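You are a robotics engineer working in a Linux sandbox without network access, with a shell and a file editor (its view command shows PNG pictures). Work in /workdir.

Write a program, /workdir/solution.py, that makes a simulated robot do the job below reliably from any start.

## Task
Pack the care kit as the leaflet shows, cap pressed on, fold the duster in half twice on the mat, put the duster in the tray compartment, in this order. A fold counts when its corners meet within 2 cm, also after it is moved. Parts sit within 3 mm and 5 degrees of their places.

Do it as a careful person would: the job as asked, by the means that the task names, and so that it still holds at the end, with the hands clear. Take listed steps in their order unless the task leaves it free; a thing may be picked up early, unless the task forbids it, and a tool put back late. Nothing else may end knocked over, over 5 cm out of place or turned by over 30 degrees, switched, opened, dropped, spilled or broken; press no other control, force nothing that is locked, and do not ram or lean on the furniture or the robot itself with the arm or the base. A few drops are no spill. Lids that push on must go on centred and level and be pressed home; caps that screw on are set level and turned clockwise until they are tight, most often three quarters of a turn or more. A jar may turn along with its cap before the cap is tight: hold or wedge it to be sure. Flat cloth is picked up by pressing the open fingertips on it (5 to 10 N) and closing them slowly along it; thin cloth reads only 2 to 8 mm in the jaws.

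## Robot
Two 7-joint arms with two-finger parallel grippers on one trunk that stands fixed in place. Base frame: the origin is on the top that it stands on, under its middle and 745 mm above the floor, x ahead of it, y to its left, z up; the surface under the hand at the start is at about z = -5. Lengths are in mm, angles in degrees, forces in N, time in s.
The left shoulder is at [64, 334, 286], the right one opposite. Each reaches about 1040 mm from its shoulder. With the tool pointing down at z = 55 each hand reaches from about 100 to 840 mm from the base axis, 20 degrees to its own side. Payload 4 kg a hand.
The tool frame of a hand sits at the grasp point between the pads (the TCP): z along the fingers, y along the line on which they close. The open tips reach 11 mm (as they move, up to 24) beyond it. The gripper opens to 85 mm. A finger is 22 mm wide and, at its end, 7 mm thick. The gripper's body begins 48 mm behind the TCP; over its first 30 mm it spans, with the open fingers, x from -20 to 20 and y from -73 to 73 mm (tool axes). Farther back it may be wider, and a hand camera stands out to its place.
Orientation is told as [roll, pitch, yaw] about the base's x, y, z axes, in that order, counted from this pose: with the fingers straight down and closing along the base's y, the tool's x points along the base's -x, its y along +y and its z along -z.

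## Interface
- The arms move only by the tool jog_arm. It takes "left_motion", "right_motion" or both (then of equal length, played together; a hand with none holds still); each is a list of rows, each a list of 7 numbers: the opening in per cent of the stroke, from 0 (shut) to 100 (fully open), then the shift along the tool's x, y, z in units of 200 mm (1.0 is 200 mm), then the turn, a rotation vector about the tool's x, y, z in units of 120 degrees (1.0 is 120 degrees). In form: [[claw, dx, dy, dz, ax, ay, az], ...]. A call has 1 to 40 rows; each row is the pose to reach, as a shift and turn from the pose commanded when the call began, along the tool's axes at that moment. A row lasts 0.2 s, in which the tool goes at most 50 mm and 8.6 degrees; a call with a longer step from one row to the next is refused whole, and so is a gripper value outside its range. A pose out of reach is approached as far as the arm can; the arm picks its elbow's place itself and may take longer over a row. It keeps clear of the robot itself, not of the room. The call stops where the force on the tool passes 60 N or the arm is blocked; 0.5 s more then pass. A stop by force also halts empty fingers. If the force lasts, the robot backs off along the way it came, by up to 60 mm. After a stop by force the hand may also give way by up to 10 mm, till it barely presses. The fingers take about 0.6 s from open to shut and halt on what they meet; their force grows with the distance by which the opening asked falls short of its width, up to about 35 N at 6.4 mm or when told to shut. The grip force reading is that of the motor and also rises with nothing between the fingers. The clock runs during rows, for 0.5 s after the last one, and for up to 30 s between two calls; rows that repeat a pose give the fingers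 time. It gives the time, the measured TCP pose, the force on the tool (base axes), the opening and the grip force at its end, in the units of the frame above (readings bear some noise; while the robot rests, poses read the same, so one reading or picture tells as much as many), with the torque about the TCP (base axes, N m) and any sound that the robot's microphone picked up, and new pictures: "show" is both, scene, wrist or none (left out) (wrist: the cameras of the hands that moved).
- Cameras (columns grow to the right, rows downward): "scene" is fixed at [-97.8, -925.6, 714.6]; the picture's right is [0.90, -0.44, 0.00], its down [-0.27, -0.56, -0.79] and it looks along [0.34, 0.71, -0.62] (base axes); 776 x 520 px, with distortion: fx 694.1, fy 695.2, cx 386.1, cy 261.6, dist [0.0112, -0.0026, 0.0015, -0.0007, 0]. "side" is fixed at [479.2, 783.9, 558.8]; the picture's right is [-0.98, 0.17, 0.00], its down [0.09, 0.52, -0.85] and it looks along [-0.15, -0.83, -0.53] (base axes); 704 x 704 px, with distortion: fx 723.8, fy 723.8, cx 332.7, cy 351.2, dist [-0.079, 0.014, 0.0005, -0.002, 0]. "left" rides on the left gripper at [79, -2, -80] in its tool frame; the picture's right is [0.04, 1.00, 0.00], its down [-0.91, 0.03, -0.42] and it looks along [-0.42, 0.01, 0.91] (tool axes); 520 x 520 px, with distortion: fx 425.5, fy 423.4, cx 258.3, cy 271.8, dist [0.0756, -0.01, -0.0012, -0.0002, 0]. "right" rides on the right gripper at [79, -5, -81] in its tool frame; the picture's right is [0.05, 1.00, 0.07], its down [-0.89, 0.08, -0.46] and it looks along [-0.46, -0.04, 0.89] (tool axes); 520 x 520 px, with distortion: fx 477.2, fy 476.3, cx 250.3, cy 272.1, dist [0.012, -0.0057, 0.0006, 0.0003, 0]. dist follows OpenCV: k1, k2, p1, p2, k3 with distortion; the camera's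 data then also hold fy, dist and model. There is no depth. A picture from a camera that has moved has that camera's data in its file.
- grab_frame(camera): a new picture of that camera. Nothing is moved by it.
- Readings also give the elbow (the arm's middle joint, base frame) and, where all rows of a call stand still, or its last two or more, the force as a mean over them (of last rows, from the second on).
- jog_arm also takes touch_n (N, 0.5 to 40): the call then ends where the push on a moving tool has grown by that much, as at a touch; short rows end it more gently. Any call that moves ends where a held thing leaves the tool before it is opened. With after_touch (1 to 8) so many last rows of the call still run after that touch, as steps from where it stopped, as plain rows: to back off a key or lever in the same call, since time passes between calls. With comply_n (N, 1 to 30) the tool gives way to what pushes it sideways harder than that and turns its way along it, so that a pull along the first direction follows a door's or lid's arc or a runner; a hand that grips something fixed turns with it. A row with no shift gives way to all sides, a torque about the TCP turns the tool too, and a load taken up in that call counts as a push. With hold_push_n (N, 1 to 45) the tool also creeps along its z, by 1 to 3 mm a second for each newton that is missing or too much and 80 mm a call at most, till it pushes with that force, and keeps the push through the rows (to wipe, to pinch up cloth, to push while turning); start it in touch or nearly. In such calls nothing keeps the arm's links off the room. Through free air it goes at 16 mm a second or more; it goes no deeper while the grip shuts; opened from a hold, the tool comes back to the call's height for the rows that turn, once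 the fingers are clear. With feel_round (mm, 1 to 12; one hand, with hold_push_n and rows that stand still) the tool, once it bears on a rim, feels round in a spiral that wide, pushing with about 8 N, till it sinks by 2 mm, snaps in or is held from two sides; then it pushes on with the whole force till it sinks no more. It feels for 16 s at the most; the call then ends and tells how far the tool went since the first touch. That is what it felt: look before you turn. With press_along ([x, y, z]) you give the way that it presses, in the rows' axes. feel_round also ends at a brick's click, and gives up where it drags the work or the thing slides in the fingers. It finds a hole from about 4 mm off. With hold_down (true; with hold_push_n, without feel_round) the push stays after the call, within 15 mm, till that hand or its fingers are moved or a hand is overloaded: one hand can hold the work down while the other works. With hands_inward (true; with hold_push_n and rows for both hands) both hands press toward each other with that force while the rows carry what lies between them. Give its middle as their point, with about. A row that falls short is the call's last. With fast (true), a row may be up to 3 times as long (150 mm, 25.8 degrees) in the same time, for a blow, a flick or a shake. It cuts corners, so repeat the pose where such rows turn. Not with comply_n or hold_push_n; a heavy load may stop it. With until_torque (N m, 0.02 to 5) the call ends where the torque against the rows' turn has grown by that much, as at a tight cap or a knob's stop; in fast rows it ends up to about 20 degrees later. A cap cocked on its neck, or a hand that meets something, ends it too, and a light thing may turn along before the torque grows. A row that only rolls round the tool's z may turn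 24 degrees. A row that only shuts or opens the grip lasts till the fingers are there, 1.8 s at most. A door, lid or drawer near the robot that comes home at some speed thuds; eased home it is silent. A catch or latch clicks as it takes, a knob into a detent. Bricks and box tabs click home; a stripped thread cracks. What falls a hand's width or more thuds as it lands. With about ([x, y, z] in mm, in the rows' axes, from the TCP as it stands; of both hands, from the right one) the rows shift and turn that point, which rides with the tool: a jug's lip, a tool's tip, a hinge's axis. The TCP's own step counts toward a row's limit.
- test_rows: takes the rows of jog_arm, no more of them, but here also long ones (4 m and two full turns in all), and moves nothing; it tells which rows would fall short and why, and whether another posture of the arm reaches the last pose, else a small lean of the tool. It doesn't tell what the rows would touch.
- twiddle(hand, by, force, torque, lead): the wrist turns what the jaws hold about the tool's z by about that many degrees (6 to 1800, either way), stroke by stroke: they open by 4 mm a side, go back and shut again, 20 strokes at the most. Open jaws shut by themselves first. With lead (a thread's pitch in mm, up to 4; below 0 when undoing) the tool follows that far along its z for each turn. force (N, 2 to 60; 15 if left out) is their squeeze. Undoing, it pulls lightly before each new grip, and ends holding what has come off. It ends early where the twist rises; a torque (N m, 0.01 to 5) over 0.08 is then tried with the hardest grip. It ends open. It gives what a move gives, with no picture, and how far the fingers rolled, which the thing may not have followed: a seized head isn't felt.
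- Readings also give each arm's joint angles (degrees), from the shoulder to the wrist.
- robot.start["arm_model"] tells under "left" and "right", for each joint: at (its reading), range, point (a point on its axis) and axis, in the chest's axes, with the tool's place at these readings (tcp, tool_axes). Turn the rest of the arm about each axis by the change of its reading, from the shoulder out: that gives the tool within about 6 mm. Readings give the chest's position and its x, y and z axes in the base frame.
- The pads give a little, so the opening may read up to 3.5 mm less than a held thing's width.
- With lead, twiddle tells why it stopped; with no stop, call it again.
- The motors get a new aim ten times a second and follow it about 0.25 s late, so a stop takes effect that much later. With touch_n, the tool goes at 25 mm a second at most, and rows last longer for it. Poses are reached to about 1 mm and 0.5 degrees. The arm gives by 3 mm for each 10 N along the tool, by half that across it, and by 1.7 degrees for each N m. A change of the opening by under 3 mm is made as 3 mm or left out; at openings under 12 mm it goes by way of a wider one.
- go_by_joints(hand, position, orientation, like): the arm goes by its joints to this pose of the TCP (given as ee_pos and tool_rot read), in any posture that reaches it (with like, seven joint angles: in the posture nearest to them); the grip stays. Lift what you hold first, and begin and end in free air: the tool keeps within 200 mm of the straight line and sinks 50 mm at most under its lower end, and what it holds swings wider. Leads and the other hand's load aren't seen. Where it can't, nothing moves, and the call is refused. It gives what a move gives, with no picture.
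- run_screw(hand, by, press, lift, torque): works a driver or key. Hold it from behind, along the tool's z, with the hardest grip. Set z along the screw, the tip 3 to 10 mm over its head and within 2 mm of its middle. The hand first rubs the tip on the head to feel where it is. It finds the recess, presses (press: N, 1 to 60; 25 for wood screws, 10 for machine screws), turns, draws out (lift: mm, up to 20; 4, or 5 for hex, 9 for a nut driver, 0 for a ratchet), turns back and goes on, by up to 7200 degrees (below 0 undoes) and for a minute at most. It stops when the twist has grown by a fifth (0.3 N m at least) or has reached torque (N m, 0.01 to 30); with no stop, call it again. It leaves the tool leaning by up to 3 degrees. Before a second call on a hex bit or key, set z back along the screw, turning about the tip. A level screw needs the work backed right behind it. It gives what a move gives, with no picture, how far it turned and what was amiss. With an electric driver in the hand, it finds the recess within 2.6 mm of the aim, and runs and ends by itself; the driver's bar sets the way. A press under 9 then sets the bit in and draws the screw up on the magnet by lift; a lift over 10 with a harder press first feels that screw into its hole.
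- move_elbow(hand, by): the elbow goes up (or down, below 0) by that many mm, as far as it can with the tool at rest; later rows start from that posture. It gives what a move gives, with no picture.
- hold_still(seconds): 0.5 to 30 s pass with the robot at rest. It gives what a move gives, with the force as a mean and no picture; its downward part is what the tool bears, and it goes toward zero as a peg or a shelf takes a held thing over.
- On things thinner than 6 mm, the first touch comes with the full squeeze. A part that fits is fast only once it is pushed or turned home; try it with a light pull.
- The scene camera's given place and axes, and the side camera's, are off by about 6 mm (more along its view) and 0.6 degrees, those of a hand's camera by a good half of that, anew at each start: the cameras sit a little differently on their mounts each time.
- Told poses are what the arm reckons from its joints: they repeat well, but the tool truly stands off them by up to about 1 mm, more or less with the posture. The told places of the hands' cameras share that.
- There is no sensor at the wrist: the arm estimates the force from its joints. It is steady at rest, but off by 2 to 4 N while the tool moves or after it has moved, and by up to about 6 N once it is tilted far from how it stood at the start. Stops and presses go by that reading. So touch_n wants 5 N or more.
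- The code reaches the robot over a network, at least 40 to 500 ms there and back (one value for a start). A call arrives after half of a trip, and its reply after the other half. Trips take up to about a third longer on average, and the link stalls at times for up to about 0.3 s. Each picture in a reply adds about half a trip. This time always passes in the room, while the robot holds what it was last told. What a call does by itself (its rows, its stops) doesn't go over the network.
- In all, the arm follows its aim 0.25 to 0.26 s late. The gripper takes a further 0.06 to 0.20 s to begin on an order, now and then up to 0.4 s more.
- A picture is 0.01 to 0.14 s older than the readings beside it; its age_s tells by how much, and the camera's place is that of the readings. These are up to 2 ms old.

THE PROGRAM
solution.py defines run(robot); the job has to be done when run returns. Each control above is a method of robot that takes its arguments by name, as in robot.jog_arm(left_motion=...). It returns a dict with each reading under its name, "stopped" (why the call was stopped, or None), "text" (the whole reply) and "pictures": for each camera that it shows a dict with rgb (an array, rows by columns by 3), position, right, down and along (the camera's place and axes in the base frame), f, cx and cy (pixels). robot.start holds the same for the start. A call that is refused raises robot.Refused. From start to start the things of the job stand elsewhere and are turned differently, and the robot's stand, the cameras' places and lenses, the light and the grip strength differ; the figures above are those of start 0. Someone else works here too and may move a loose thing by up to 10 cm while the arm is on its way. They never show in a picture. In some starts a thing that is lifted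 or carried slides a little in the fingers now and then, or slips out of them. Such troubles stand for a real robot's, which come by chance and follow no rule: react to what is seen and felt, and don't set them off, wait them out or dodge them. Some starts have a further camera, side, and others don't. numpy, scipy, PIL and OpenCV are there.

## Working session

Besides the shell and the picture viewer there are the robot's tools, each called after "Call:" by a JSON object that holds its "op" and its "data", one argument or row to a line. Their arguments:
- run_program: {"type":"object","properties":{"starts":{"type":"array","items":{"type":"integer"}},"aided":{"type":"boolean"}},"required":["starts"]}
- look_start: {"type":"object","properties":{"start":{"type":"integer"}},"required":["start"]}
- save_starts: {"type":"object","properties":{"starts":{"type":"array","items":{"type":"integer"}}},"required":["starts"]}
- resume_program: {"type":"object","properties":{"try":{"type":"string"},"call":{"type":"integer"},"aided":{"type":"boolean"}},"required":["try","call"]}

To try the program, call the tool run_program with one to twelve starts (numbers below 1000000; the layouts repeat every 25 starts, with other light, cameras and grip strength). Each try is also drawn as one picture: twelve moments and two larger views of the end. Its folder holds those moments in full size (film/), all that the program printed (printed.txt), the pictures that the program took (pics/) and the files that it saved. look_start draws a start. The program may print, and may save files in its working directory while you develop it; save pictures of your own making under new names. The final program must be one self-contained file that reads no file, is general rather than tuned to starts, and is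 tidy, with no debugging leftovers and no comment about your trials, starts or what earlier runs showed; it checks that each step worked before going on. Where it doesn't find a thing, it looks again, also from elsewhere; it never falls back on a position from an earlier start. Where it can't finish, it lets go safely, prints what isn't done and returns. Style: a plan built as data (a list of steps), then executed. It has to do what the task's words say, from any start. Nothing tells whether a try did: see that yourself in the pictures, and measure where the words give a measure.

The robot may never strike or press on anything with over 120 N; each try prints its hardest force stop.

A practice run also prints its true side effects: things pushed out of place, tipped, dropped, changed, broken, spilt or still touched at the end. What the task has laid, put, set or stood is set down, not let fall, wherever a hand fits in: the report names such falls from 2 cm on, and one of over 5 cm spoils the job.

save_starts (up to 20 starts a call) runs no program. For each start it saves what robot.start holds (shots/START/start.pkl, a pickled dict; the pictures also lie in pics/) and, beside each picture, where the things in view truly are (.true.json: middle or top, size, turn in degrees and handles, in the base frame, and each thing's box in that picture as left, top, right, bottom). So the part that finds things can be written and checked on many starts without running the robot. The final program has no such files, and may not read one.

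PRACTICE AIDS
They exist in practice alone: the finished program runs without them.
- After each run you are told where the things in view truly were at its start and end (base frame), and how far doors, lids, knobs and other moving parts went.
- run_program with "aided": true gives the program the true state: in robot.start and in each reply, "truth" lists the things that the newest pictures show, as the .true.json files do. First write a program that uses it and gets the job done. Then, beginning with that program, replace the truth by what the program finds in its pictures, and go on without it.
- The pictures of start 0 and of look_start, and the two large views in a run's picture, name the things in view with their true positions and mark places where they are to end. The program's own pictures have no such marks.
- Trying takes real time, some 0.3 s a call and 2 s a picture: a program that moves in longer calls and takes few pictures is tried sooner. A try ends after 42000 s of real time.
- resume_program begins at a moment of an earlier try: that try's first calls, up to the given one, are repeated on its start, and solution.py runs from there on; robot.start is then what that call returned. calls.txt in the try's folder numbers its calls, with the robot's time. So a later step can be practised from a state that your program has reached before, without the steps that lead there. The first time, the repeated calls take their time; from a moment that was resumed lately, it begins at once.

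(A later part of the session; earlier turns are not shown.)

```bash
cd /workdir && cat src/a_base.py src/b_arm.py
```

```text
"""Pack the care kit, fold the duster twice on the mat and lay it in the tray's compartment.

Lengths are in mm, angles in degrees and forces in N. The frames of the tray and of the mat have
x pointing away from the robot, y to its left and z up.
"""
from contextlib import suppress
from dataclasses import dataclass, replace
from functools import cached_property, lru_cache
from itertools import islice, permutations, product

import cv2
import numpy as np
from scipy.optimize import linear_sum_assignment
from scipy.spatial.transform import Rotation

X, Y, Z = np.eye(3)
FINGERS_DOWN = np.diag([-1.0, 1.0, -1.0])


class Trouble(Exception):
    """A step did not work out."""


class Refusal(Trouble):
    """A move could not be begun."""


# ---------------------------------------------------------------------------------------------
# Geometry
# ---------------------------------------------------------------------------------------------

def norm(vector):
    return np.linalg.norm(vector, axis=-1)


def unit(vector):
    return vector / np.maximum(norm(vector), 1e-9)[..., None]


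def level(vector):
    return vector * [1, 1, 0]


def bearing(vector):
    return np.degrees(np.arctan2(vector[1], vector[0]))


def wrap(angle, period=360):
    return (angle + period / 2) % period - period / 2


def sin(angle):
    return np.sin(np.radians(angle))


def cos(angle):
    return np.cos(np.radians(angle))


def spin(rotation_vector):
    return cv2.Rodrigues(np.radians(np.asarray(rotation_vector, float)))[0]


def spin_of(axes):
    return Rotation.from_matrix(axes).as_rotvec(degrees=True)


def hand_axes(yaw, pitch=0.0):
    """Tool axes with the fingers down, tipped about their closing line (camera up if above 0)."""
    return spin(yaw * Z) @ spin(pitch * Y) @ FINGERS_DOWN


@dataclass(frozen=True)
class Pose:
    """A frame: its origin and, as columns, its axes."""
    at: np.ndarray
    axes: np.ndarray

    def __matmul__(self, other):
        return Pose(self.out(other.at), self.axes @ other.axes)

    def __add__(self, shift):
        return Pose(self.at + shift, self.axes)

    def out(self, points):
        return np.asarray(points, float) @ self.axes.T + self.at

    def into(self, points):
        return (points - self.at) @ self.axes

    def inverse(self):
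        return Pose(-self.at @ self.axes, self.axes.T)

    def turned(self, rotation_vector):
        return Pose(self.at, spin(rotation_vector) @ self.axes)

    def toward(self, other, share):
        return Pose(self.at + share * (other.at - self.at),
                    self.axes @ spin(share * spin_of(self.axes.T @ other.axes)))

    @property
    def yaw(self):
        return bearing(self.axes[:, 0])


def upright(at, yaw=0.0):
    return Pose(np.asarray(at, float), spin(yaw * Z))


@dataclass(frozen=True)
class Block:
    """A box that the hands keep clear of; its edges along z are rounded."""
    pose: Pose
    low: tuple
    high: tuple
    rounding: float = 0.0

    @cached_property
    def top(self):
        return self.pose.out(list(product(*zip(self.low, self.high))))[:, 2].max()

    def distance(self, points):
        local = self.pose.into(points)
        beyond = np.maximum(self.low - local, local - self.high)
        across = beyond[..., :2] + self.rounding
        side = norm(np.maximum(across, 0)) + np.minimum(across.max(-1), 0) - self.rounding
        end = beyond[..., 2]
        return np.hypot(np.maximum(side, 0), np.maximum(end, 0)) + np.minimum(np.maximum(side, end), 0)


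def pillar(at, radius, bottom, top):
    return Block(upright(level(at)), (-radius, -radius, bottom), (radius, radius, top), radius)


def box_skin(low, high, spacing):
    """Points on the faces of a box."""
    ticks = [np.linspace(a, b, int(np.ceil((b - a) / spacing)) + 1) for a, b in zip(low, high)]
    grid = np.stack(np.meshgrid(*ticks), -1).reshape(-1, 3)
    return grid[(np.isclose(grid, low) | np.isclose(grid, high)).any(1)]


def ring(radius, height, count):
    angles = (np.arange(count) + 0.5) * 360 / count
    return np.c_[radius * cos(angles), radius * sin(angles), np.full(count, height)]


# ---------------------------------------------------------------------------------------------
# The arms
# ---------------------------------------------------------------------------------------------

STROKE = 85.0
PAD_HALF_WIDTH, TIP_THICKNESS = 11.0, 7.5
LINK_RADIUS = 46.0


def tip_reach(gap):
    """How far the fingertips stand beyond the TCP; they swing on a linkage."""
    return np.sqrt(57.1 ** 2 - (gap / 2 - 5) ** 2) - 32.6


def finger_boxes(gap):
    """Pad, back and knuckle of both fingers, each as its low and high corner in the tool frame."""
    inner, tip = gap / 2, tip_reach(gap)
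    boxes = [((-11, inner, tip - 40), (11, inner + TIP_THICKNESS, tip)),
             ((-11, inner + 7, tip - 40), (11, inner + 14, tip - 6)),
             ((-16, inner, tip - 70), (16, inner + 31, tip - 39))]
    return boxes + [((a[0], -b[1], a[2]), (b[0], -a[1], b[2])) for a, b in boxes]


@lru_cache(None)
def hand_skin(gap):
    """Points on the fingers, linkage, palm, counterweight, cameras and wrist, in the tool frame."""
    linkage = 64 + gap / 8
    boxes = [((-10, -linkage, -90), (10, linkage, -50)), ((-20, -42, -100), (20, 42, -48)),
             ((-55, -16, -119), (-30, 16, -82)), ((63, -13, -115), (97, 13, -83)),
             ((35, -46, -165), (80, 46, -142))]
    return np.vstack([box_skin(*box, 8) for box in finger_boxes(gap)]
                     + [box_skin(*box, 16) for box in boxes]
                     + [ring(39 if z > -260 else 55, z, 14) for z in range(-100, -350, -20)])


class Arm:
    """One arm: its readings, and its kinematics with the elbow straight above the reach."""

    def __init__(self, body, name):
        self.body, self.name = body, name
        model = body.reply["arm_model"][name]
        points = np.array(model["point"]) + body.reply["chest position"]
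        self.shoulder = level(points[0]) + points[1, 2] * Z
        self.upper, self.fore = norm(points[3] - points[1]), norm(points[5] - points[3])
        self.hand = norm(np.subtract(model["tcp"], model["point"][5]))
        self.sense = np.sign(model["axis"][0][2])
        self.limits = np.array(model["range"])
        self.aim = self.pose
        self.aim_gap = min(self.gap, STROKE)
        self.load = np.empty((0, 3))
        self.camera_error = upright(np.zeros(3))
        self.mount = self.pose.inverse() @ self.look().camera

    def reading(self, key):
        return np.array(self.body.reply[f"{self.name}_{key}"], float)

    @property
    def pose(self):
        turn = Rotation.from_euler("xyz", self.reading("tool_rot"), degrees=True)
        return Pose(self.reading("ee_pos"), turn.as_matrix() @ FINGERS_DOWN)

    @property
    def gap(self):
        return float(self.reading("finger_gap"))

    @property
    def holds_something(self):
        return self.aim_gap == 0 and self.gap > 0.7

    def joints_for(self, pose):
        wrist = pose.at - self.hand * pose.axes[:, 2] - self.shoulder
        stretch = (wrist @ wrist - self.upper ** 2 - self.fore ** 2) / (2 * self.upper * self.fore)
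        elbow = np.degrees(np.arccos(np.clip(stretch, -1, 1)))
        lift = bearing([wrist[2], norm(wrist[:2])]) - bearing(
            [self.upper + self.fore * cos(elbow), self.fore * sin(elbow)])
        rest = (spin(bearing(wrist) * Z) @ spin((lift + elbow) * Y)).T @ pose.axes * [-1, -1, 1]
        twist = wrap(bearing(rest[:, 2]), 180)
        rest = spin(-twist * Z) @ rest
        bend, roll = bearing([rest[2, 2], rest[0, 2]]), bearing([rest[1, 1], rest[1, 0]])
        return np.array([self.sense * bearing(wrist), lift, 0, elbow,
                         -self.sense * twist, bend, -self.sense * roll])

    def pose_for(self, joints):
        twists = joints[::2] * self.sense * [1, -1, -1, -1]
        at, axes = self.shoulder, np.eye(3)
        for twist, bend, length in zip(twists, joints[1::2], (self.upper, self.fore, self.hand)):
            axes = axes @ spin(twist * Z) @ spin(bend * Y)
            at = at + length * axes[:, 2]
        return Pose(at, axes @ spin(twists[3] * Z) * [-1, -1, 1])

    def links(self, joints):
        """Points along the middle of the upper arm and the forearm."""
        upper, fore = (spin(self.sense * joints[0] * Z) @ spin(bend * Y) @ Z for bend in np.cumsum(joints[[1, 3]]))
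        shares = np.linspace(0, 1, 10)[1:, None]
        return self.shoulder + np.vstack([shares * self.upper * upper, self.upper * upper + shares * self.fore * fore])

    def slack(self, pose):
        """Degrees left to the nearest joint limit; a nearly straight elbow counts as one."""
        joints = self.joints_for(pose)
        return min((joints - self.limits[:, 0]).min(), (self.limits[:, 1] - joints).min(),
                   (joints[3] - 14) / 2)

    def move(self, *waypoints, **options):
        return self.body.move({self: waypoints}, **options)

    def set_gap(self, gap, rows=2):
        self.move((self.aim, gap), rows=rows, dwell=1)

    def settle(self, pose):
        """Go to a pose nearby and take out what the joints' friction leaves over."""
        for _ in range(4):
            self.aim = self.pose
            self.move(pose, step=20, dwell=1)
            self.check()
            if norm(self.pose.at - pose.at) < 0.3:
                break

    def swing(self, pose):
        """Go to a pose by the joints, in the planned posture."""
        angles = Rotation.from_matrix(pose.axes @ FINGERS_DOWN).as_euler("xyz", degrees=True)
        reply = self.body.call("go_by_joints", hand=self.name, position=pose.at.tolist(),
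                               orientation=angles.tolist(), like=self.joints_for(pose).tolist())
        self.aim = self.pose if reply["stopped"] else pose
        self.check()

    def check(self):
        if self.body.reply["stopped"]:
            raise Trouble(f"the {self.name} arm was stopped: {self.body.reply['stopped']}")

    def clearance(self, poses, blocks, gap=None, load=None):
        """The least distance from the hand and its load, at these poses, to the blocks."""
        skin = np.vstack([hand_skin(round(self.aim_gap if gap is None else gap)),
                          self.load if load is None else load])
        points = np.vstack([pose.out(skin) for pose in poses])
        coarse = points[::12]
        near = [block for block in blocks if block.distance(coarse).min() < 90]
        return min([block.distance(points).min() for block in near], default=50.0)

    def raised(self, pose, height, radius, straight):
        """The pose moved up to a height and out from the arm's column, where it is short of them."""
        outward = level(pose.at - self.shoulder)
        return Pose(pose.at + max(0, height - pose.at[2]) * Z + max(0, radius - norm(outward)) * unit(outward),
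                    hand_axes(bearing(pose.axes[:, 1]) - 90) if straight else pose.axes)

    def sweep(self, start, end):
        """The tool's poses while the joints go evenly from one set of angles to another."""
        count = int(np.abs((end - start) * [3, 3, 2, 3, 1, 2, 0.8]).max() / 6) + 3
        return [self.pose_for(joints) for joints in np.linspace(start, end, count)]

    def detours(self, start, goal):
        """Chains of poses to go by, the plainest first: above both ends, swung round, or with the arm drawn in."""
        floor = min(start.at[2], goal.at[2])
        for straight, rise, radius in product((False, True), (0, 40, 80, 130, 200, 280), (0, 180, 320)):
            yield [self.raised(pose, floor + rise, radius, straight) for pose in (start, goal)]
        for rise in (0, 80, 160):
            first, last = (self.raised(pose, floor + rise, 0, False) for pose in (start, goal))
            for a, b in permutations(map(self.joints_for, (first, last))):
                yield [first, self.pose_for(np.r_[a[0], b[1:]]), last]
        for share, rise, elbow in product((0.3, 0.6, 1), (0, 50, 100), (110, 80)):
            ends = [pose + rise * Z for pose in (start, goal)]
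            drawn = [self.pose_for(joints + share * np.r_[0, -joints[1], 0, elbow - joints[3], 0, 0, 0])
                     for joints in map(self.joints_for, ends)]
            yield [ends[0], *drawn, ends[1]]
            yield [ends[0], drawn[0], *(self.raised(pose, 0, 0, True) for pose in drawn), drawn[1], ends[1]]

    def route(self, goal, blocks):
        """The plainest chain of joint moves to the goal that stays clear of the blocks, if there is one."""
        start, here = self.pose, self.reading("joint angles")
        wanted = min(20, self.clearance([start, self.pose_for(here), goal], blocks) - 2)
        best, widest = None, min(3, wanted)
        for vias in self.detours(start, goal):
            route = [via for via in vias if min(norm(via.at - start.at), norm(via.at - goal.at)) > 5] + [goal]
            if any(self.slack(via) < 0 for via in route[:-1]):
                continue
            stops = [here] + [self.joints_for(pose) for pose in route]
            room = self.clearance([pose for a, b in zip(stops, stops[1:]) for pose in self.sweep(a, b)], blocks)
            if room >= wanted:
                return route
            if room > widest:
                best, widest = route, room
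        return best

    def glide(self, pose):
        """Go to a pose slowly, in rows along the way that the joints would take. Tells whether it got there."""
        arrived = self.move(*self.sweep(self.joints_for(self.aim), self.joints_for(pose))[1:], step=22)
        self.check()
        return arrived

    def travel(self, goal, blocks):
        """Go to a pose by a clear way; where there is none from here, by way of a pose ahead of the shoulder."""
        route, ahead = self.route(goal, blocks), Pose(self.shoulder + 280 * X, hand_axes(180))
        if not route and self.clearance([ahead], blocks) > 20:
            self.follow(self.route(ahead, blocks))
            route = self.route(goal, blocks)
        self.follow(route)

    def follow(self, route):
        """Go through a chain of poses; a load is carried slowly."""
        if not route:
            raise Refusal(f"the {self.name} arm has no clear way")
        for pose in route:
            try:
                if not (len(self.load) and self.glide(pose)):
                    self.swing(pose)
            except Refusal:
                if not self.glide(pose):
                    raise

    def look(self):
        return View(self, self.body.robot.grab_frame(camera=self.name)["pictures"][self.name])

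    def blocks(self):
        """Its hand, cameras and links, for the other arm to keep clear of."""
        return [Block(self.pose, (-45, -75, -330), (45, 75, -45), 30), Block(self.pose, (-16, -60, -45), (16, 60, 25)),
                Block(self.pose, (-55, -46, -165), (97, 46, -83)),
                *(pillar(point, LINK_RADIUS, point[2] - LINK_RADIUS, point[2] + LINK_RADIUS)
                  for point in self.links(self.joints_for(self.pose))[1::2])]


class Body:
    """The robot: both arms, their cameras and the latest readings."""

    def __init__(self, robot):
        self.robot, self.reply = robot, robot.start
        self.left, self.right = Arm(self, "left"), Arm(self, "right")

    def call(self, control, **arguments):
        try:
            self.reply = getattr(self.robot, control)(**arguments)
        except self.robot.Refused as refusal:
            raise Refusal(f"{control} was refused: {refusal}") from None
        return self.reply

    def move(self, paths, step=40.0, rows=1, dwell=0, **options):
        """Lead hands together along straight lines through waypoints: poses or (pose, gap) pairs.

        Each leg takes at least so many rows, of at most one step each. Tells whether all were run.
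        """
        tracks = {arm: [(arm.aim, arm.aim_gap)] for arm in paths}
        for ends in zip(*paths.values()):
            legs = [(track, *track[-1], *(end if isinstance(end, tuple) else (end, track[-1][1])))
                    for track, end in zip(tracks.values(), ends)]
            count = int(np.ceil(max(max(rows, norm(b.at - a.at) / step, norm(spin_of(a.axes.T @ b.axes)) / 8)
                                    for _, a, _, b, _ in legs)))
            for track, a, gap_a, b, gap_b in legs:
                track += [(a.toward(b, share), gap_a + share * (gap_b - gap_a))
                          for share in np.arange(1, count + 1) / count]
        tracks = {arm: track[1:] + track[-1:] * dwell for arm, track in tracks.items()}
        for first in range(0, max(map(len, tracks.values())), 40):
            motions = {}
            for arm, track in tracks.items():
                batch, back = track[first:first + 40], arm.aim.inverse()
                motions[f"{arm.name}_motion"] = [
                    np.r_[np.clip(100 * gap / STROKE, 0, 100), (back @ pose).at / 200,
                          spin_of((back @ pose).axes) / 120].tolist() for pose, gap in batch]
                arm.aim, arm.aim_gap = batch[-1]
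            reply = self.call("jog_arm", **motions, **options)
            cut_short = bool(reply["stopped"]) or "out of reach" in reply["text"]
            if cut_short or "hold_push_n" in options:
                for arm in paths:
                    arm.aim = arm.pose
            if cut_short:
                return False
        return True

    def blocks(self, table):
        """The robot's own columns, foot plates, shoulders and middle post."""
        blocks = [pillar(np.zeros(3), 47, table, 400), Block(upright(np.zeros(3)), (-80, -25, 60), (80, 25, 135))]
        for arm in (self.left, self.right):
            blocks += [pillar(arm.shoulder, 48, table, 330), pillar(arm.shoulder, 75, 190, 335),
                       Block(upright(level(arm.shoulder)), (-56, -56, table), (56, 56, 1))]
        return blocks
```

```bash
cd /workdir && cat src/f_pack.py
```

```text
# ---------------------------------------------------------------------------------------------
# Packing
# ---------------------------------------------------------------------------------------------

PICK_MARGIN, DROP_MARGIN = 14, 8
PECKS = sorted(product(np.arange(-4, 5) * 1.2, np.arange(-2, 3) * 1.1),
               key=lambda aside: np.hypot(*np.multiply(aside, (1, 2))))


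@dataclass(frozen=True)
class Transfer:
    """A way to move a part: its poses before and after, and the tool's pose in the part's frame."""
    cost: float
    source: Pose
    target: Pose
    grip: Pose


def width_in(part, grip):
    """How wide a part is between the fingers."""
    return 2 * np.r_[part.shape.half, part.middle[2]][np.argmax(abs(grip.axes[:, 1]))]


def fingertips(tool, gap):
    return tool.out([(x, y, tip_reach(gap)) for x in (-PAD_HALF_WIDTH, PAD_HALF_WIDTH) for y in (-gap / 2, gap / 2)])


def grip_at(bench, part, pose, pads, axes):
    """The tool's pose in a part's frame with the pads at this point, or as much higher as the ground demands."""
    width = width_in(part, Pose(pads, axes))
    tool = pose @ Pose(pads - axes[:, 2] * (tip_reach(width) - 10), axes)
    short = bench.floor_at(pose.out(pads)) + 1.5 - fingertips(tool, width)[:, 2].min()
    return pose.inverse() @ (tool + max(short, 0) * Z)


def grip_on(bench, part, pose, yaw, pitch):
    """The grip that holds a part by its upper end."""
    beyond_middle = part.middle[2] - part.overlap + 10 * abs(cos(pitch)) + PAD_HALF_WIDTH * abs(sin(pitch))
    return grip_at(bench, part, pose, part.middle + np.sign(90 - abs(pitch)) * beyond_middle * Z, hand_axes(yaw, pitch))


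def site_cost(arm, tool, gap, blocks, rise, most_slant=0.2):
    """How awkward it is to bring the tool straight down to a pose; infinite if it can't be done."""
    lean = np.degrees(np.arctan2(tool.axes[2, 0], -tool.axes[2, 2]))
    if abs(tool.axes[2, 1]) > most_slant or not -48 < lean < 62:
        return np.inf
    poses = [tool + height * Z for height in np.linspace(0, rise, 3)]
    slack = min(map(arm.slack, poses))
    if slack < 1:
        return np.inf
    lowest = fingertips(tool, gap)[:, 2].min()
    room = arm.clearance(poses, [block for block in blocks if block.top > lowest - 0.5], gap, np.empty((0, 3)))
    if room < 1:
        return np.inf
    twist, bend, roll = abs(arm.joints_for(tool)[4:])
    return (2 * max(0, 8 - slack) + 0.3 * max(0, 14 - room) ** 2 + 0.3 * abs(lean)
            + 0.15 * twist + max(0, 15 - bend) + 0.05 * roll)


def turns_of(part, pose):
    """The poses in which a part looks the same, turned about its own axis."""
    if part.shape.rough:
        return [pose, pose @ upright(np.zeros(3), 180)]
    return [pose @ upright(np.zeros(3), bearing(pose.axes[2]) + yaw) for yaw in range(0, 360, 10)]


def plan_transfer(bench, part, source, target):
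    """The handiest way to take a part from one pose to another in one grip, if there is one."""
    arm, best = bench.right, Transfer(np.inf, source, target, None)
    rise = part.overlap + 30
    at_source, at_target = bench.blocks(arm, part), bench.blocks(arm, part, BOTTLE if part is CAP else part)
    sources = [source, part.turned(source, 180 * Y)] if part in EITHER_END_UP else [source]
    for pitch in sorted(range(-180, 180, 5), key=abs):
        for end_up, yaw in product(sources, (0, 90) if part.shape.rough else (0,)):
            if target.axes[2, 2] > 0.9 and (0.6 * abs(pitch) >= best.cost or abs(pitch) > 60):
                continue
            width = width_in(part, upright(Z, yaw))
            picks = [(pose, grip_on(bench, part, pose, yaw, pitch)) for pose in turns_of(part, end_up)
                     if abs((pose.axes @ hand_axes(yaw))[2, 1]) < 0.2]
            costs = [site_cost(arm, pose @ grip, width + PICK_MARGIN, at_source, rise) for pose, grip in picks]
            if min(costs, default=np.inf) < best.cost:
                pose, grip = picks[np.argmin(costs)]
                for goal in turns_of(part, target):
                    cost = min(costs) + site_cost(arm, goal @ grip + 4 * Z, width + DROP_MARGIN, at_target, rise)
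                    if cost < best.cost:
                        best = Transfer(cost, pose, goal, grip)
    return best if best.grip else None


def table_rests(bench, part, source):
    """Poses for a part, standing or lying, at a few bare places on the table within the right arm's reach."""
    blocks, shoulder = bench.ground()[1:] + bench.parts(part) + bench.room(), bench.right.shoulder
    spots = bench.tray.out(list(product(range(-260, 170, 20), range(-300, 110, 20), [-TRAY_HEIGHT])))
    room = np.min([block.distance(spots + Z) for block in blocks], 0)
    merit = np.minimum(room, 80) - 0.15 * abs(norm(level(spots - shoulder)) - 400) - 0.1 * norm(spots - bench.tray.at)
    chosen = []
    for index in np.argsort(-merit):
        if room[index] > 45 and all(norm(spots[index] - other) > 110 for other in chosen):
            chosen.append(spots[index])
    lying = spin(-bearing(source.axes[:, 2]) * Z) @ source.axes if abs(source.axes[2, 2]) < 0.05 else spin(90 * Y)
    turns = [(np.eye(3), 0), (np.eye(3), 90)] + [(lying, yaw) for yaw in range(0, 360, 45)]
    return [part.rest(spot, spin((bearing(shoulder - spot) + yaw) * Z) @ axes)
            for spot in chosen[:3] for axes, yaw in turns]


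def plan_detour(bench, part, source):
    """The first of up to three transfers that take a part to its seat by way of rests on the table."""
    if not plan_transfer(bench, part, source, source):
        return None
    goals, rests = [bench.tray @ part.seat], table_rests(bench, part, source)
    for _ in range(2):
        onward = [(rest, first_transfer(bench, part, rest, goals[:3])) for rest in rests]
        goals = [rest for rest, _ in sorted((each for each in onward if each[1]), key=lambda each: each[1].cost)]
        if transfer := first_transfer(bench, part, source, goals):
            return transfer
    return None


def first_transfer(bench, part, source, targets):
    return next(filter(None, (plan_transfer(bench, part, source, target) for target in targets)), None)


def plan_shift(bench, part, source):
    """A transfer in any grip that fits, which only takes a hemmed-in part to a bare place on the table."""
    arm, blocks, picks = bench.right, bench.blocks(bench.right, part), []
    pose = turns_of(part, source)[0]
    asides = (0, -4, 4, -7, 7, -25, 25, -38, 38)
    for closing, aside, pitch in product([*pose.axes.T, *-pose.axes.T], asides, (0, -20, 20)):
        axes = pose.axes.T @ hand_axes(bearing(closing) - 90, pitch)
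        pads = part.middle + aside * np.cross(closing, Z) @ pose.axes
        width = width_in(part, Pose(pads, axes))
        if abs(closing[2]) < 0.3 and width + PICK_MARGIN < STROKE and part.block(pose).distance(pose.out(pads)) < 0.5:
            grip = grip_at(bench, part, pose, pads, axes)
            picks.append((site_cost(arm, pose @ grip, width + PICK_MARGIN, blocks, 60) + abs(aside), grip, width))
    for (cost, grip, width), rest in product(sorted(picks, key=lambda pick: pick[0]), table_rests(bench, part, pose)):
        if cost < np.inf and site_cost(arm, rest @ grip + 4 * Z, width + PICK_MARGIN, blocks, 60) < 30:
            return Transfer(cost, pose, rest, grip)
    return None


def strokes_on(part, pose):
    """Ways to move a part with the shut fingertips: pushing it from behind, or rolling it from above.

    Each gives where the fingertips start, their stroke, how far the part goes, and how much lower they feel for it.
    """
    skin, along = pose.out(part.skin), level(pose.axes[:, 2]) * part.shape.height
    low, high = skin[:, 2].min(), skin[:, 2].max()
    top = level(pose.out(part.middle)) + high * Z
    for aside, way in product((0, -0.2, 0.2), ring(1.0, 0, 24)):
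        behind = ((top - skin) @ way)[abs((skin - top - aside * along) @ np.cross(way, Z)) < 12].max() + 14
        for share, distance in product((0.7, 0.4, 0.15), (26, 14)):
            yield top + aside * along - behind * way - share * (high - low) * Z, (distance + 3) * way, distance, 2
        for lead in (-4, 0, 3, 6):
            yield top + aside * along + lead * way, 2 * (PAD_HALF_WIDTH - lead) * way, PAD_HALF_WIDTH - lead, 8


def tip_on(point, axes):
    """The tool's pose with these axes that has the lowest edge or face of the shut fingertips at a point."""
    corners = fingertips(Pose(0 * Z, axes), 2 * TIP_THICKNESS)
    return Pose(point - corners[corners[:, 2] < corners[:, 2].min() + 1].mean(0), axes)


def plan_nudge(bench, part, pose):
    """The tool's pose, stroke and depth of feeling that move a part farthest from what hems it in."""
    arm, skin, blocks = bench.right, pose.out(part.skin), bench.blocks(bench.right, part)
    walls = [block for block in blocks if block.top > skin[:, 2].min() + 4 and block.distance(skin).min() < 90]

    def crowding(shift):
        gaps = [wall.distance(skin + np.linspace(shift / 3, shift, 3)[:, None]).min(1) for wall in walls]
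        return sum(np.exp(-gap[-1] / 15) + 5 * (gap.min() < -1) for gap in gaps)

    strokes = [each for each in strokes_on(part, pose) if all(wall.distance(each[0] + 6 * Z) > 8 for wall in walls)]
    for start, stroke, _, depth in sorted(strokes, key=lambda each: crowding(each[2] * unit(each[1])))[:200]:
        for lean, turn in product((0, -17, 17, -32, 32), (0, 180, 90, -90)):
            tool = tip_on(start, spin(lean * unit(stroke)) @ hand_axes(bearing(stroke) + turn))
            way = [tool + shift for shift in np.linspace(-Z, stroke - Z, 5)]
            if all(site_cost(arm, each, 0, blocks, 60, 0.6) < np.inf for each in way):
                return tool, stroke, depth
    raise Trouble(f"the {part.name} is out of the fingers' reach")


def nudge(bench, part):
    """Move a part that can't be gripped a little toward free room."""
    arm = bench.right
    tool, stroke, depth = plan_nudge(bench, part, bench.places[part])
    arm.set_gap(0)
    arm.travel(tool + 60 * Z, bench.blocks(arm))
    arm.settle(tool + 35 * Z)
    if not arm.move(tool + 4 * Z, tool + -depth * Z, rows=10, touch_n=5):
        arm.move(arm.aim + -1.2 * Z)
    arm.move(arm.aim + stroke, step=2.5, dwell=1, touch_n=12)
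    arm.move(arm.aim + 60 * Z, step=15)


def approach(bench, part, transfer):
    """Bring the open hand over a part and see that it is still there. Gives its pose, if it is."""
    arm, width = bench.right, width_in(part, transfer.grip)
    above = transfer.source @ transfer.grip + (part.overlap + 30) * Z
    arm.set_gap(width + PICK_MARGIN)
    arm.travel(above, bench.blocks(arm))
    arm.move(above)
    pose, score = bench.judge(part, [transfer.source], [arm.look()], reaches=WIDE)[0]
    return pose if score > LIKELY - 0.1 else None


def shut_on(arm, part, width):
    arm.move((arm.aim, width), (arm.aim, width - 6), (arm.aim, 0), rows=2, dwell=2)
    if abs(arm.gap + 1.5 - width) > 4.5:
        raise Trouble(f"the fingers did not shut on the {part.name}")


def grip_seen(part, grip, view, blocks=()):
    """The grip on a held part as a picture shows it: the part may have slid down or swung between the pads."""
    tool, across = view.tool, grip.axes[:, 1]
    held = tool @ grip.inverse()
    pivot = grip.out((tip_reach(width_in(part, grip)) - 12) * Z)
    best, most = held, 0.3
    for (swung, swing), slide in product(((False, 0), (True, 0), (True, -7), (True, 7)), range(-9, 18, 3)):
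        shift, turn, doubt = (1, 6, 0.22) if swung else (0.2, 0.3, 0)
        give = np.r_[np.where(abs(across) > 0.5, 0.4, shift) + 4 * abs(held.axes[2]), 0.15 + turn * abs(across)]
        guess = held @ Pose(0 * Z, spin(swing * across)) + -slide * Z
        pose = fit(part.shape, guess, [view], give, blocks, pivot=pivot)
        share = support(part.shape, pose, [view], blocks) - 0.005 * norm(pose.at - held.at) - doubt
        if share > most:
            best, most = pose, share
    return best.inverse() @ tool


def pull_out(arm, part):
    """Lift a gripped part. One that sits tight is drawn out slowly, by a steady pull that the pads can bear."""
    start, steady = arm.aim, np.clip(0.55 * arm.reading("finger_force"), 10, 18)
    pulls = [steady, 0]
    while max(pulls[-4:]) > steady / 2 and len(pulls) < 70 and arm.pose.at[2] < start.at[2] + 36:
        arm.move(arm.aim + 0.3 * (steady - pulls[-1]) * Z, rows=2, dwell=2)
        pulls.append(-arm.reading("force")[2])
    arm.move(start + 45 * Z, step=10, dwell=2)
    arm.check()
    if -arm.reading("force")[2] > 10:
        raise Trouble(f"the {part.name} does not come out")


def pick(bench, part, pose, grip):
    """Take a part from above and lift it. Gives the grip on it."""
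    arm, tool, width = bench.right, pose @ grip, width_in(part, grip)
    arm.settle(Pose(level(tool.at) + arm.aim.at[2] * Z, tool.axes))
    if not arm.move(tool, step=5, touch_n=9) and arm.pose.at[2] > tool.at[2] + 3:
        raise Trouble(f"the fingers met something above the {part.name}")
    grip = grip @ upright(tool.into(arm.pose.at) * [1, 0, 1])
    shut_on(arm, part, width)
    pull_out(arm, part)
    arm.load = grip.into(part.skin[::3])
    return look_at_load(arm, part, grip, bench.ground())[0]


def look_at_load(arm, part, grip, blocks=()):
    """See how a part sits in the fingers; a change has to show from two heights. Gives the grip and the view."""
    looks = []
    while len(looks) < 2 and all(change > 2 for change, _, _ in looks):
        if looks:
            arm.move(arm.aim + 25 * Z, step=15, dwell=1)
        if arm.gap < width_in(part, grip) - 6:
            raise Trouble(f"the {part.name} slipped out of the fingers")
        view = arm.look()
        seen = grip_seen(part, grip, view, blocks)
        looks.append((norm(seen.inverse().at - grip.inverse().at), seen, view))
    return min(looks, key=lambda look: look[0])[1:]


def hover(bench, part, target, grip):
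    """Hold a part over its seat and see again how both lie. Gives the seat's pose and the grip."""
    arm = bench.right
    arm.settle(target @ grip + (part.depth + 22) * Z)
    grip, view = look_at_load(arm, part, grip)
    screens = bench.parts() + [part.block(view.tool @ grip.inverse())]
    tray = fit(TRAY, bench.tray, [view], (5, 5, 0.3, 0, 0, 0.7), screens, WIDE, level(part.seat.at))
    if support(TRAY, tray, [view], screens) < 0.4:
        bench.tray_moved = True
        raise Trouble("the tray is not where it was")
    target, bench.tray = tray @ bench.tray.inverse() @ target, tray
    return target, grip


def insert(bench, part, target, grip):
    """Lower a held part into its seat; where it lands on the rim, try again a little aside."""
    arm = bench.right
    arm.travel(target @ grip + (part.depth + 30) * Z, bench.blocks(arm))
    for count in (7, 25):
        target, grip = hover(bench, part, target, grip)
        home, clear = target @ grip, part.depth + 7
        lowest = max(-3, bench.tray.at[2] + 1.5 - fingertips(home, arm.gap)[:, 2].min())
        for along, across in PECKS[:count]:
            aside = along * np.cross(home.axes[:, 1], Z) + across * home.axes[:, 1]
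            arm.settle(home + aside + clear * Z)
            arm.move(home + aside + lowest * Z, step=1.5, touch_n=6)
            height = arm.pose.at[2] - home.at[2]
            if height < max(part.depth / 2 + 0.5, lowest + 3):
                return
            clear = max(height, part.depth - 1) + 2.5
    arm.move(arm.aim + 15 * Z)
    raise Trouble(f"the {part.name} did not go into its seat")


def release(bench, rise):
    """Open the right hand a little and take it straight up."""
    arm = bench.right
    arm.load = np.empty((0, 3))
    arm.set_gap(arm.gap + DROP_MARGIN, 3)
    arm.move(arm.aim + rise * Z, step=15)


def set_down(bench, part, target, grip):
    """Put a held part down on the table."""
    arm = bench.right
    arm.travel(target @ grip + 30 * Z, bench.blocks(arm))
    arm.move(target @ grip + -4 * Z, step=2.5, touch_n=6)
    release(bench, part.overlap + 30)
    bench.lose(part, target.at)


def press_home(bench, part, most):
    """Press on a part in its seat with the shut fingertips, harder and harder until it snaps or the most."""
    arm, top = bench.right, bench.places[part].out(2 * part.middle)
    blocks = bench.blocks(arm, part)
    tools = [tip_on(top, hand_axes(yaw)) for yaw in range(0, 360, 15)]
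    tool = min(tools, key=lambda tool: site_cost(arm, tool + -8 * Z, 0, blocks, 40))
    arm.set_gap(0)
    arm.travel(tool + 25 * Z, bench.blocks(arm))
    arm.settle(tool + 8 * Z)
    arm.move(tool + -(part.depth + 3) * Z, step=2, touch_n=7)
    push(arm, most)
    arm.move(tool + 30 * Z, step=10)


def push(arm, most):
    """Bear down in small steps until something snaps or the force is reached, then ease off."""
    for _ in range(14):
        arm.move(arm.aim + -2 * Z, step=1, dwell=1)
        if "snap" in arm.body.reply["text"] or arm.reading("force")[2] > most:
            break
    arm.move(arm.pose, step=3)


def proud_by(bench, part):
    """How far a part in its seat stands above its place."""
    arm, seat = bench.right, bench.tray @ part.seat
    arm.set_gap(STROKE)
    views = [view for turn in (-50, 50) for view in bench.look_at(arm, seat.out(2 * part.middle), 220, turn, -15, part)]
    bench.tray = fit(TRAY, bench.tray, views, (5, 5, 0.3, 0, 0, 1), bench.parts(part) + [part.block(seat)], WIDE)
    seat = bench.tray @ part.seat
    guesses = [seat + rise * Z for rise in np.arange(0, part.depth, 4)]
    bench.places[part], score = bench.judge(part, guesses, views, (0.6, 0.6, 3, 1, 1, 1))[0]
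    tipped = bench.tipped(part, [seat + part.depth / 2 * Z], 18, views) if part in MAY_JAM else []
    if score < LIKELY - 0.1 or any(other > score + 0.03 for pose, other in tipped if abs(pose.axes[2, 2]) < cos(7)):
        bench.lose(part, seat.at)
        raise Trouble(f"the {part.name} is not in its seat")
    return bench.places[part].at[2] - seat.at[2]


def in_seat(bench, part):
    off = (bench.tray @ part.seat).inverse() @ bench.places[part]
    if part in EITHER_END_UP and off.axes[2, 2] < 0:
        off = part.turned(off, 180 * Y)
    return norm(off.at[:2]) < 2.5 and off.at[2] < part.depth - 4 and off.axes[2, 2] > cos(5)


def advance(bench, part):
    """Take a part to its seat or, where that can't be done in one grip, bring it into a better pose for it."""
    arm, source = bench.right, bench.places[part]
    direct = plan_transfer(bench, part, source, bench.tray @ part.seat)
    transfer = direct or plan_detour(bench, part, source) or plan_shift(bench, part, source)
    if not transfer:
        nudge(bench, part)
    pose = transfer and approach(bench, part, transfer)
    bench.lose(part, source.at)
    if not pose:
        return
    try:
        grip = pick(bench, part, pose, transfer.grip)
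        if direct:
            insert(bench, part, transfer.target, grip)
            if part is CAP:
                push(arm, 20)
            release(bench, part.overlap + 30)
            bench.places[part] = bench.tray @ part.seat
        else:
            set_down(bench, part, transfer.target, grip)
    except Trouble:
        if len(arm.load) and arm.gap > 8:
            set_down(bench, part, pose, transfer.grip)
        else:
            bench.lose(part, arm.pose.at)
            release(bench, 40)
        raise


def pack(bench, _attempt, part):
    """Take a part to its seat in the tray and see that it is home."""
    if bench.tray_moved:
        bench.find_tray(bench.look_around(OVERVIEW, 600, 0))
    for _ in range(8):
        if part not in bench.places:
            bench.search(part)
        if in_seat(bench, part):
            break
        advance(bench, part)
    else:
        raise Trouble(f"the {part.name} could not be taken to its seat")
    for force in (30, 45, 52):
        if proud_by(bench, part) < (1.5 if part is CAP else 2.2):
            break
        press_home(bench, part, force)
    else:
        if proud_by(bench, part) > 3:
            raise Trouble(f"the {part.name} does not go home")
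    bench.packed.append(part)
```

```bash
cd /workdir && sed -n 120,300p runs/123_start508/calls.txt | tr '\n' ';'; echo; cat mf.sh mx.sh mk.sh rep.sh; cat src/z_plan.py
```

```text
120 226.8 s jog_arm;121 228.4 s jog_arm;122 230.6 s go_by_joints;123 231.4 s jog_arm;124 231.5 s grab_frame;125 235.8 s go_by_joints;126 236.5 s jog_arm;127 236.6 s grab_frame;128 240.1 s jog_arm;129 244.4 s go_by_joints;130 246.6 s go_by_joints;131 247.4 s jog_arm;132 247.5 s grab_frame;133 248.6 s jog_arm;134 249.6 s jog_arm;135 250.6 s jog_arm;136 251.6 s jog_arm;137 254.4 s jog_arm;138 255.8 s jog_arm;139 257.0 s jog_arm;140 258.4 s jog_arm;141 259.2 s jog_arm;142 260.8 s jog_arm;143 264.2 s go_by_joints;144 265.0 s jog_arm;145 265.1 s grab_frame;146 268.2 s go_by_joints;147 269.0 s jog_arm;148 269.1 s grab_frame;149 270.4 s go_by_joints;150 278.3 s go_by_joints;151 279.6 s go_by_joints;152 280.4 s jog_arm;153 280.5 s grab_frame;154 289.2 s go_by_joints;155 298.5 s go_by_joints;156 299.5 s go_by_joints;157 300.3 s jog_arm;158 300.4 s grab_frame;159 303.4 s go_by_joints;160 304.1 s jog_arm;161 304.2 s grab_frame;162 311.3 s jog_arm;163 313.8 s go_by_joints;164 314.6 s jog_arm;165 314.6 s grab_frame;166 315.7 s jog_arm;167 318.4 s jog_arm;168 319.8 s jog_arm;169 321.0 s jog_arm;170 322.4 s jog_arm;171 323.2 s jog_arm;172 325.0 s jog_arm;173 328.4 s go_by_joints;174 329.2 s jog_arm;175 329.3 s grab_frame;176 332.5 s go_by_joints;177 333.3 s jog_arm;178 333.4 s grab_frame;179 334.6 s go_by_joints;180 342.6 s go_by_joints;181 343.5 s go_by_joints;182 344.3 s jog_arm;183 344.4 s grab_frame;184 352.2 s go_by_joints;185 361.5 s go_by_joints;186 362.5 s go_by_joints;187 363.3 s jog_arm;188 363.4 s grab_frame;189 366.4 s go_by_joints;190 367.2 s jog_arm;191 367.3 s grab_frame;192 374.3 s jog_arm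;193 376.8 s go_by_joints;194 377.5 s jog_arm;195 377.6 s grab_frame;196 378.7 s jog_arm;197 379.7 s jog_arm;198 380.7 s jog_arm;199 381.7 s jog_arm;200 384.4 s jog_arm;201 385.8 s jog_arm;202 386.9 s jog_arm;203 388.3 s jog_arm;204 389.1 s jog_arm;205 390.7 s jog_arm;206 394.1 s go_by_joints;207 394.9 s jog_arm;208 395.0 s grab_frame;209 398.2 s go_by_joints;210 399.0 s jog_arm;211 399.1 s grab_frame;212 400.3 s go_by_joints;213 408.3 s go_by_joints;214 409.2 s go_by_joints;215 410.0 s jog_arm;216 410.1 s grab_frame;217 418.5 s go_by_joints;218 427.8 s go_by_joints;219 428.8 s go_by_joints;220 429.6 s jog_arm;221 429.7 s grab_frame;222 432.7 s go_by_joints;223 433.4 s jog_arm;224 433.5 s grab_frame;225 440.3 s jog_arm;226 442.8 s go_by_joints;227 443.6 s jog_arm;228 443.7 s grab_frame;229 444.7 s jog_arm;230 445.7 s jog_arm;231 446.7 s jog_arm;232 447.7 s jog_arm;233 450.5 s jog_arm;234 451.9 s jog_arm;235 453.1 s jog_arm;236 454.5 s jog_arm;237 455.3 s jog_arm;238 456.9 s jog_arm;239 460.3 s go_by_joints;240 461.1 s jog_arm;241 461.2 s grab_frame;242 464.4 s go_by_joints;243 465.2 s jog_arm;244 465.3 s grab_frame;245 466.5 s go_by_joints;246 474.5 s go_by_joints;247 475.8 s go_by_joints;248 476.6 s jog_arm;249 476.7 s grab_frame;250 485.1 s go_by_joints;251 494.4 s go_by_joints;252 495.4 s go_by_joints;253 496.2 s jog_arm;254 496.3 s grab_frame;255 499.3 s go_by_joints;256 500.1 s jog_arm;257 500.2 s grab_frame;258 507.4 s jog_arm;259 509.9 s go_by_joints;260 510.7 s jog_arm;261 510.8 s grab_frame;262 511.8 s jog_arm;263 512.8 s jog_arm;264 515.5 s jog_arm;265 516.9 s jog_arm;266 518.1 s jog_arm;267 519.5 s jog_arm;268 520.3 s jog_arm;269 521.9 s jog_arm;270 525.3 s go_by_joints;271 526.0 s jog_arm;272 526.1 s grab_frame;273 529.3 s go_by_joints;274 530.1 s jog_arm;275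 530.2 s grab_frame;276 531.5 s go_by_joints;277 539.4 s go_by_joints;278 540.6 s go_by_joints;279 541.4 s jog_arm;280 541.5 s grab_frame;281 550.4 s go_by_joints;282 559.8 s go_by_joints;283 560.8 s go_by_joints;284 561.5 s jog_arm;285 561.6 s grab_frame;286 564.6 s go_by_joints;287 565.4 s jog_arm;288 565.5 s grab_frame;289 572.5 s jog_arm;290 574.9 s go_by_joints;291 575.7 s jog_arm;292 575.8 s grab_frame;293 576.9 s jog_arm;294 577.9 s jog_arm;295 578.9 s jog_arm;296 579.9 s jog_arm;297 582.6 s jog_arm;298 584.5 s jog_arm;299 585.7 s jog_arm;300 587.0 s jog_arm;
#!/bin/bash
cd /workdir; ./mk.sh src/[a-z]_*.py dev/hooks.py dev/hooks2.py dev/cx.py dev/y.py
#!/bin/bash
cd /workdir; ./mk.sh src/[a-z]_*.py dev/hooks.py dev/hooks2.py dev/tb.py dev/ids.py dev/cx.py dev/x.py
#!/bin/bash
# mk.sh files... : builds solution.py with the arm model embedded (for resumes)
cd /workdir; cat "$@" > solution.py
python3 - <<'F'
import pickle,sys; sys.path.insert(0,'/workdir')
from tu import *
open('/workdir/solution.py','a').write('AM=%r\n'%pickle.dumps(start(0)['arm_model']).hex())
F
python3 /workdir/lint.py
#!/bin/bash
cd /workdir; n=${1:-$(ls runs | tail -1 | cut -d_ -f1)}; for d in $(ls -dv runs/${n}_*); do echo $d $(grep -E '^#[0-9]+ t' $d/log.txt | tail -1 | cut -d' ' -f1,2) $(grep 'TR proud' $d/log.txt | awk '{printf "%s/%s ",$(NF-2),$(NF-1)}'); grep -E 'REP (!!|CRASH|>)|Error' $d/log.txt | cut -c5-${2:-170}; grep -E '^  File' $d/log.txt | tail -2; done; date
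# ---------------------------------------------------------------------------------------------
# The plan
# ---------------------------------------------------------------------------------------------

@dataclass(frozen=True)
class Step:
    """A step of the job. Its action checks its own outcome and raises Trouble if that is not right."""
    name: str
    action: object
    arguments: tuple = ()
    attempts: int = 3


def let_go(bench):
    """Set down whatever the hands still hold, and take them up from the work."""
    arms = bench.left, bench.right
    laden = [arm for arm in arms if arm.holds_something]
    if laden:
        bench.body.move({arm: [Pose(level(arm.aim.at) + (bench.floor_at(arm.aim.at) + 35) * Z, arm.aim.axes)]
                         for arm in laden}, step=5, touch_n=7)
    for arm in laden:
        arm.load = np.empty((0, 3))
        arm.set_gap(arm.gap + 12, 3)
    bench.body.move({arm: [arm.raised(arm.aim, bench.table + 140, 0, False)] for arm in arms}, step=15)


def stand_clear(bench, _attempt):
    for arm in (bench.left, bench.right):
        park(bench, arm)


PLAN = [
    Step("find the tray, the mat and the leaflet", find_furniture),
    Step("find the parts of the kit", find_parts),
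    *(Step(f"pack the {part.name}", pack, (part,), 6) for part in LOOSE + RACKED),
    Step("fold the duster in half", fold_first),
    Step("check the first fold", check_strip),
    Step("fold the duster in half again", fold_second),
    Step("square up and check the second fold", square_up),
    Step("put the duster in the compartment", stow, (), 4),
    Step("check the duster in the compartment", check_stowed),
    Step("take the hands clear", stand_clear),
]


def carry_out(bench, step):
    for attempt in range(step.attempts):
        try:
            step.action(bench, attempt, *step.arguments)
            return True
        except Trouble as trouble:
            print(f"{step.name}: {trouble}")
            with suppress(Trouble):
                let_go(bench)
    return False


def run(robot):
    bench = Bench(robot)
    for index, step in enumerate(PLAN):
        if not carry_out(bench, step):
            print("Not done:", "; ".join(step.name for step in PLAN[index:]))
            return
```

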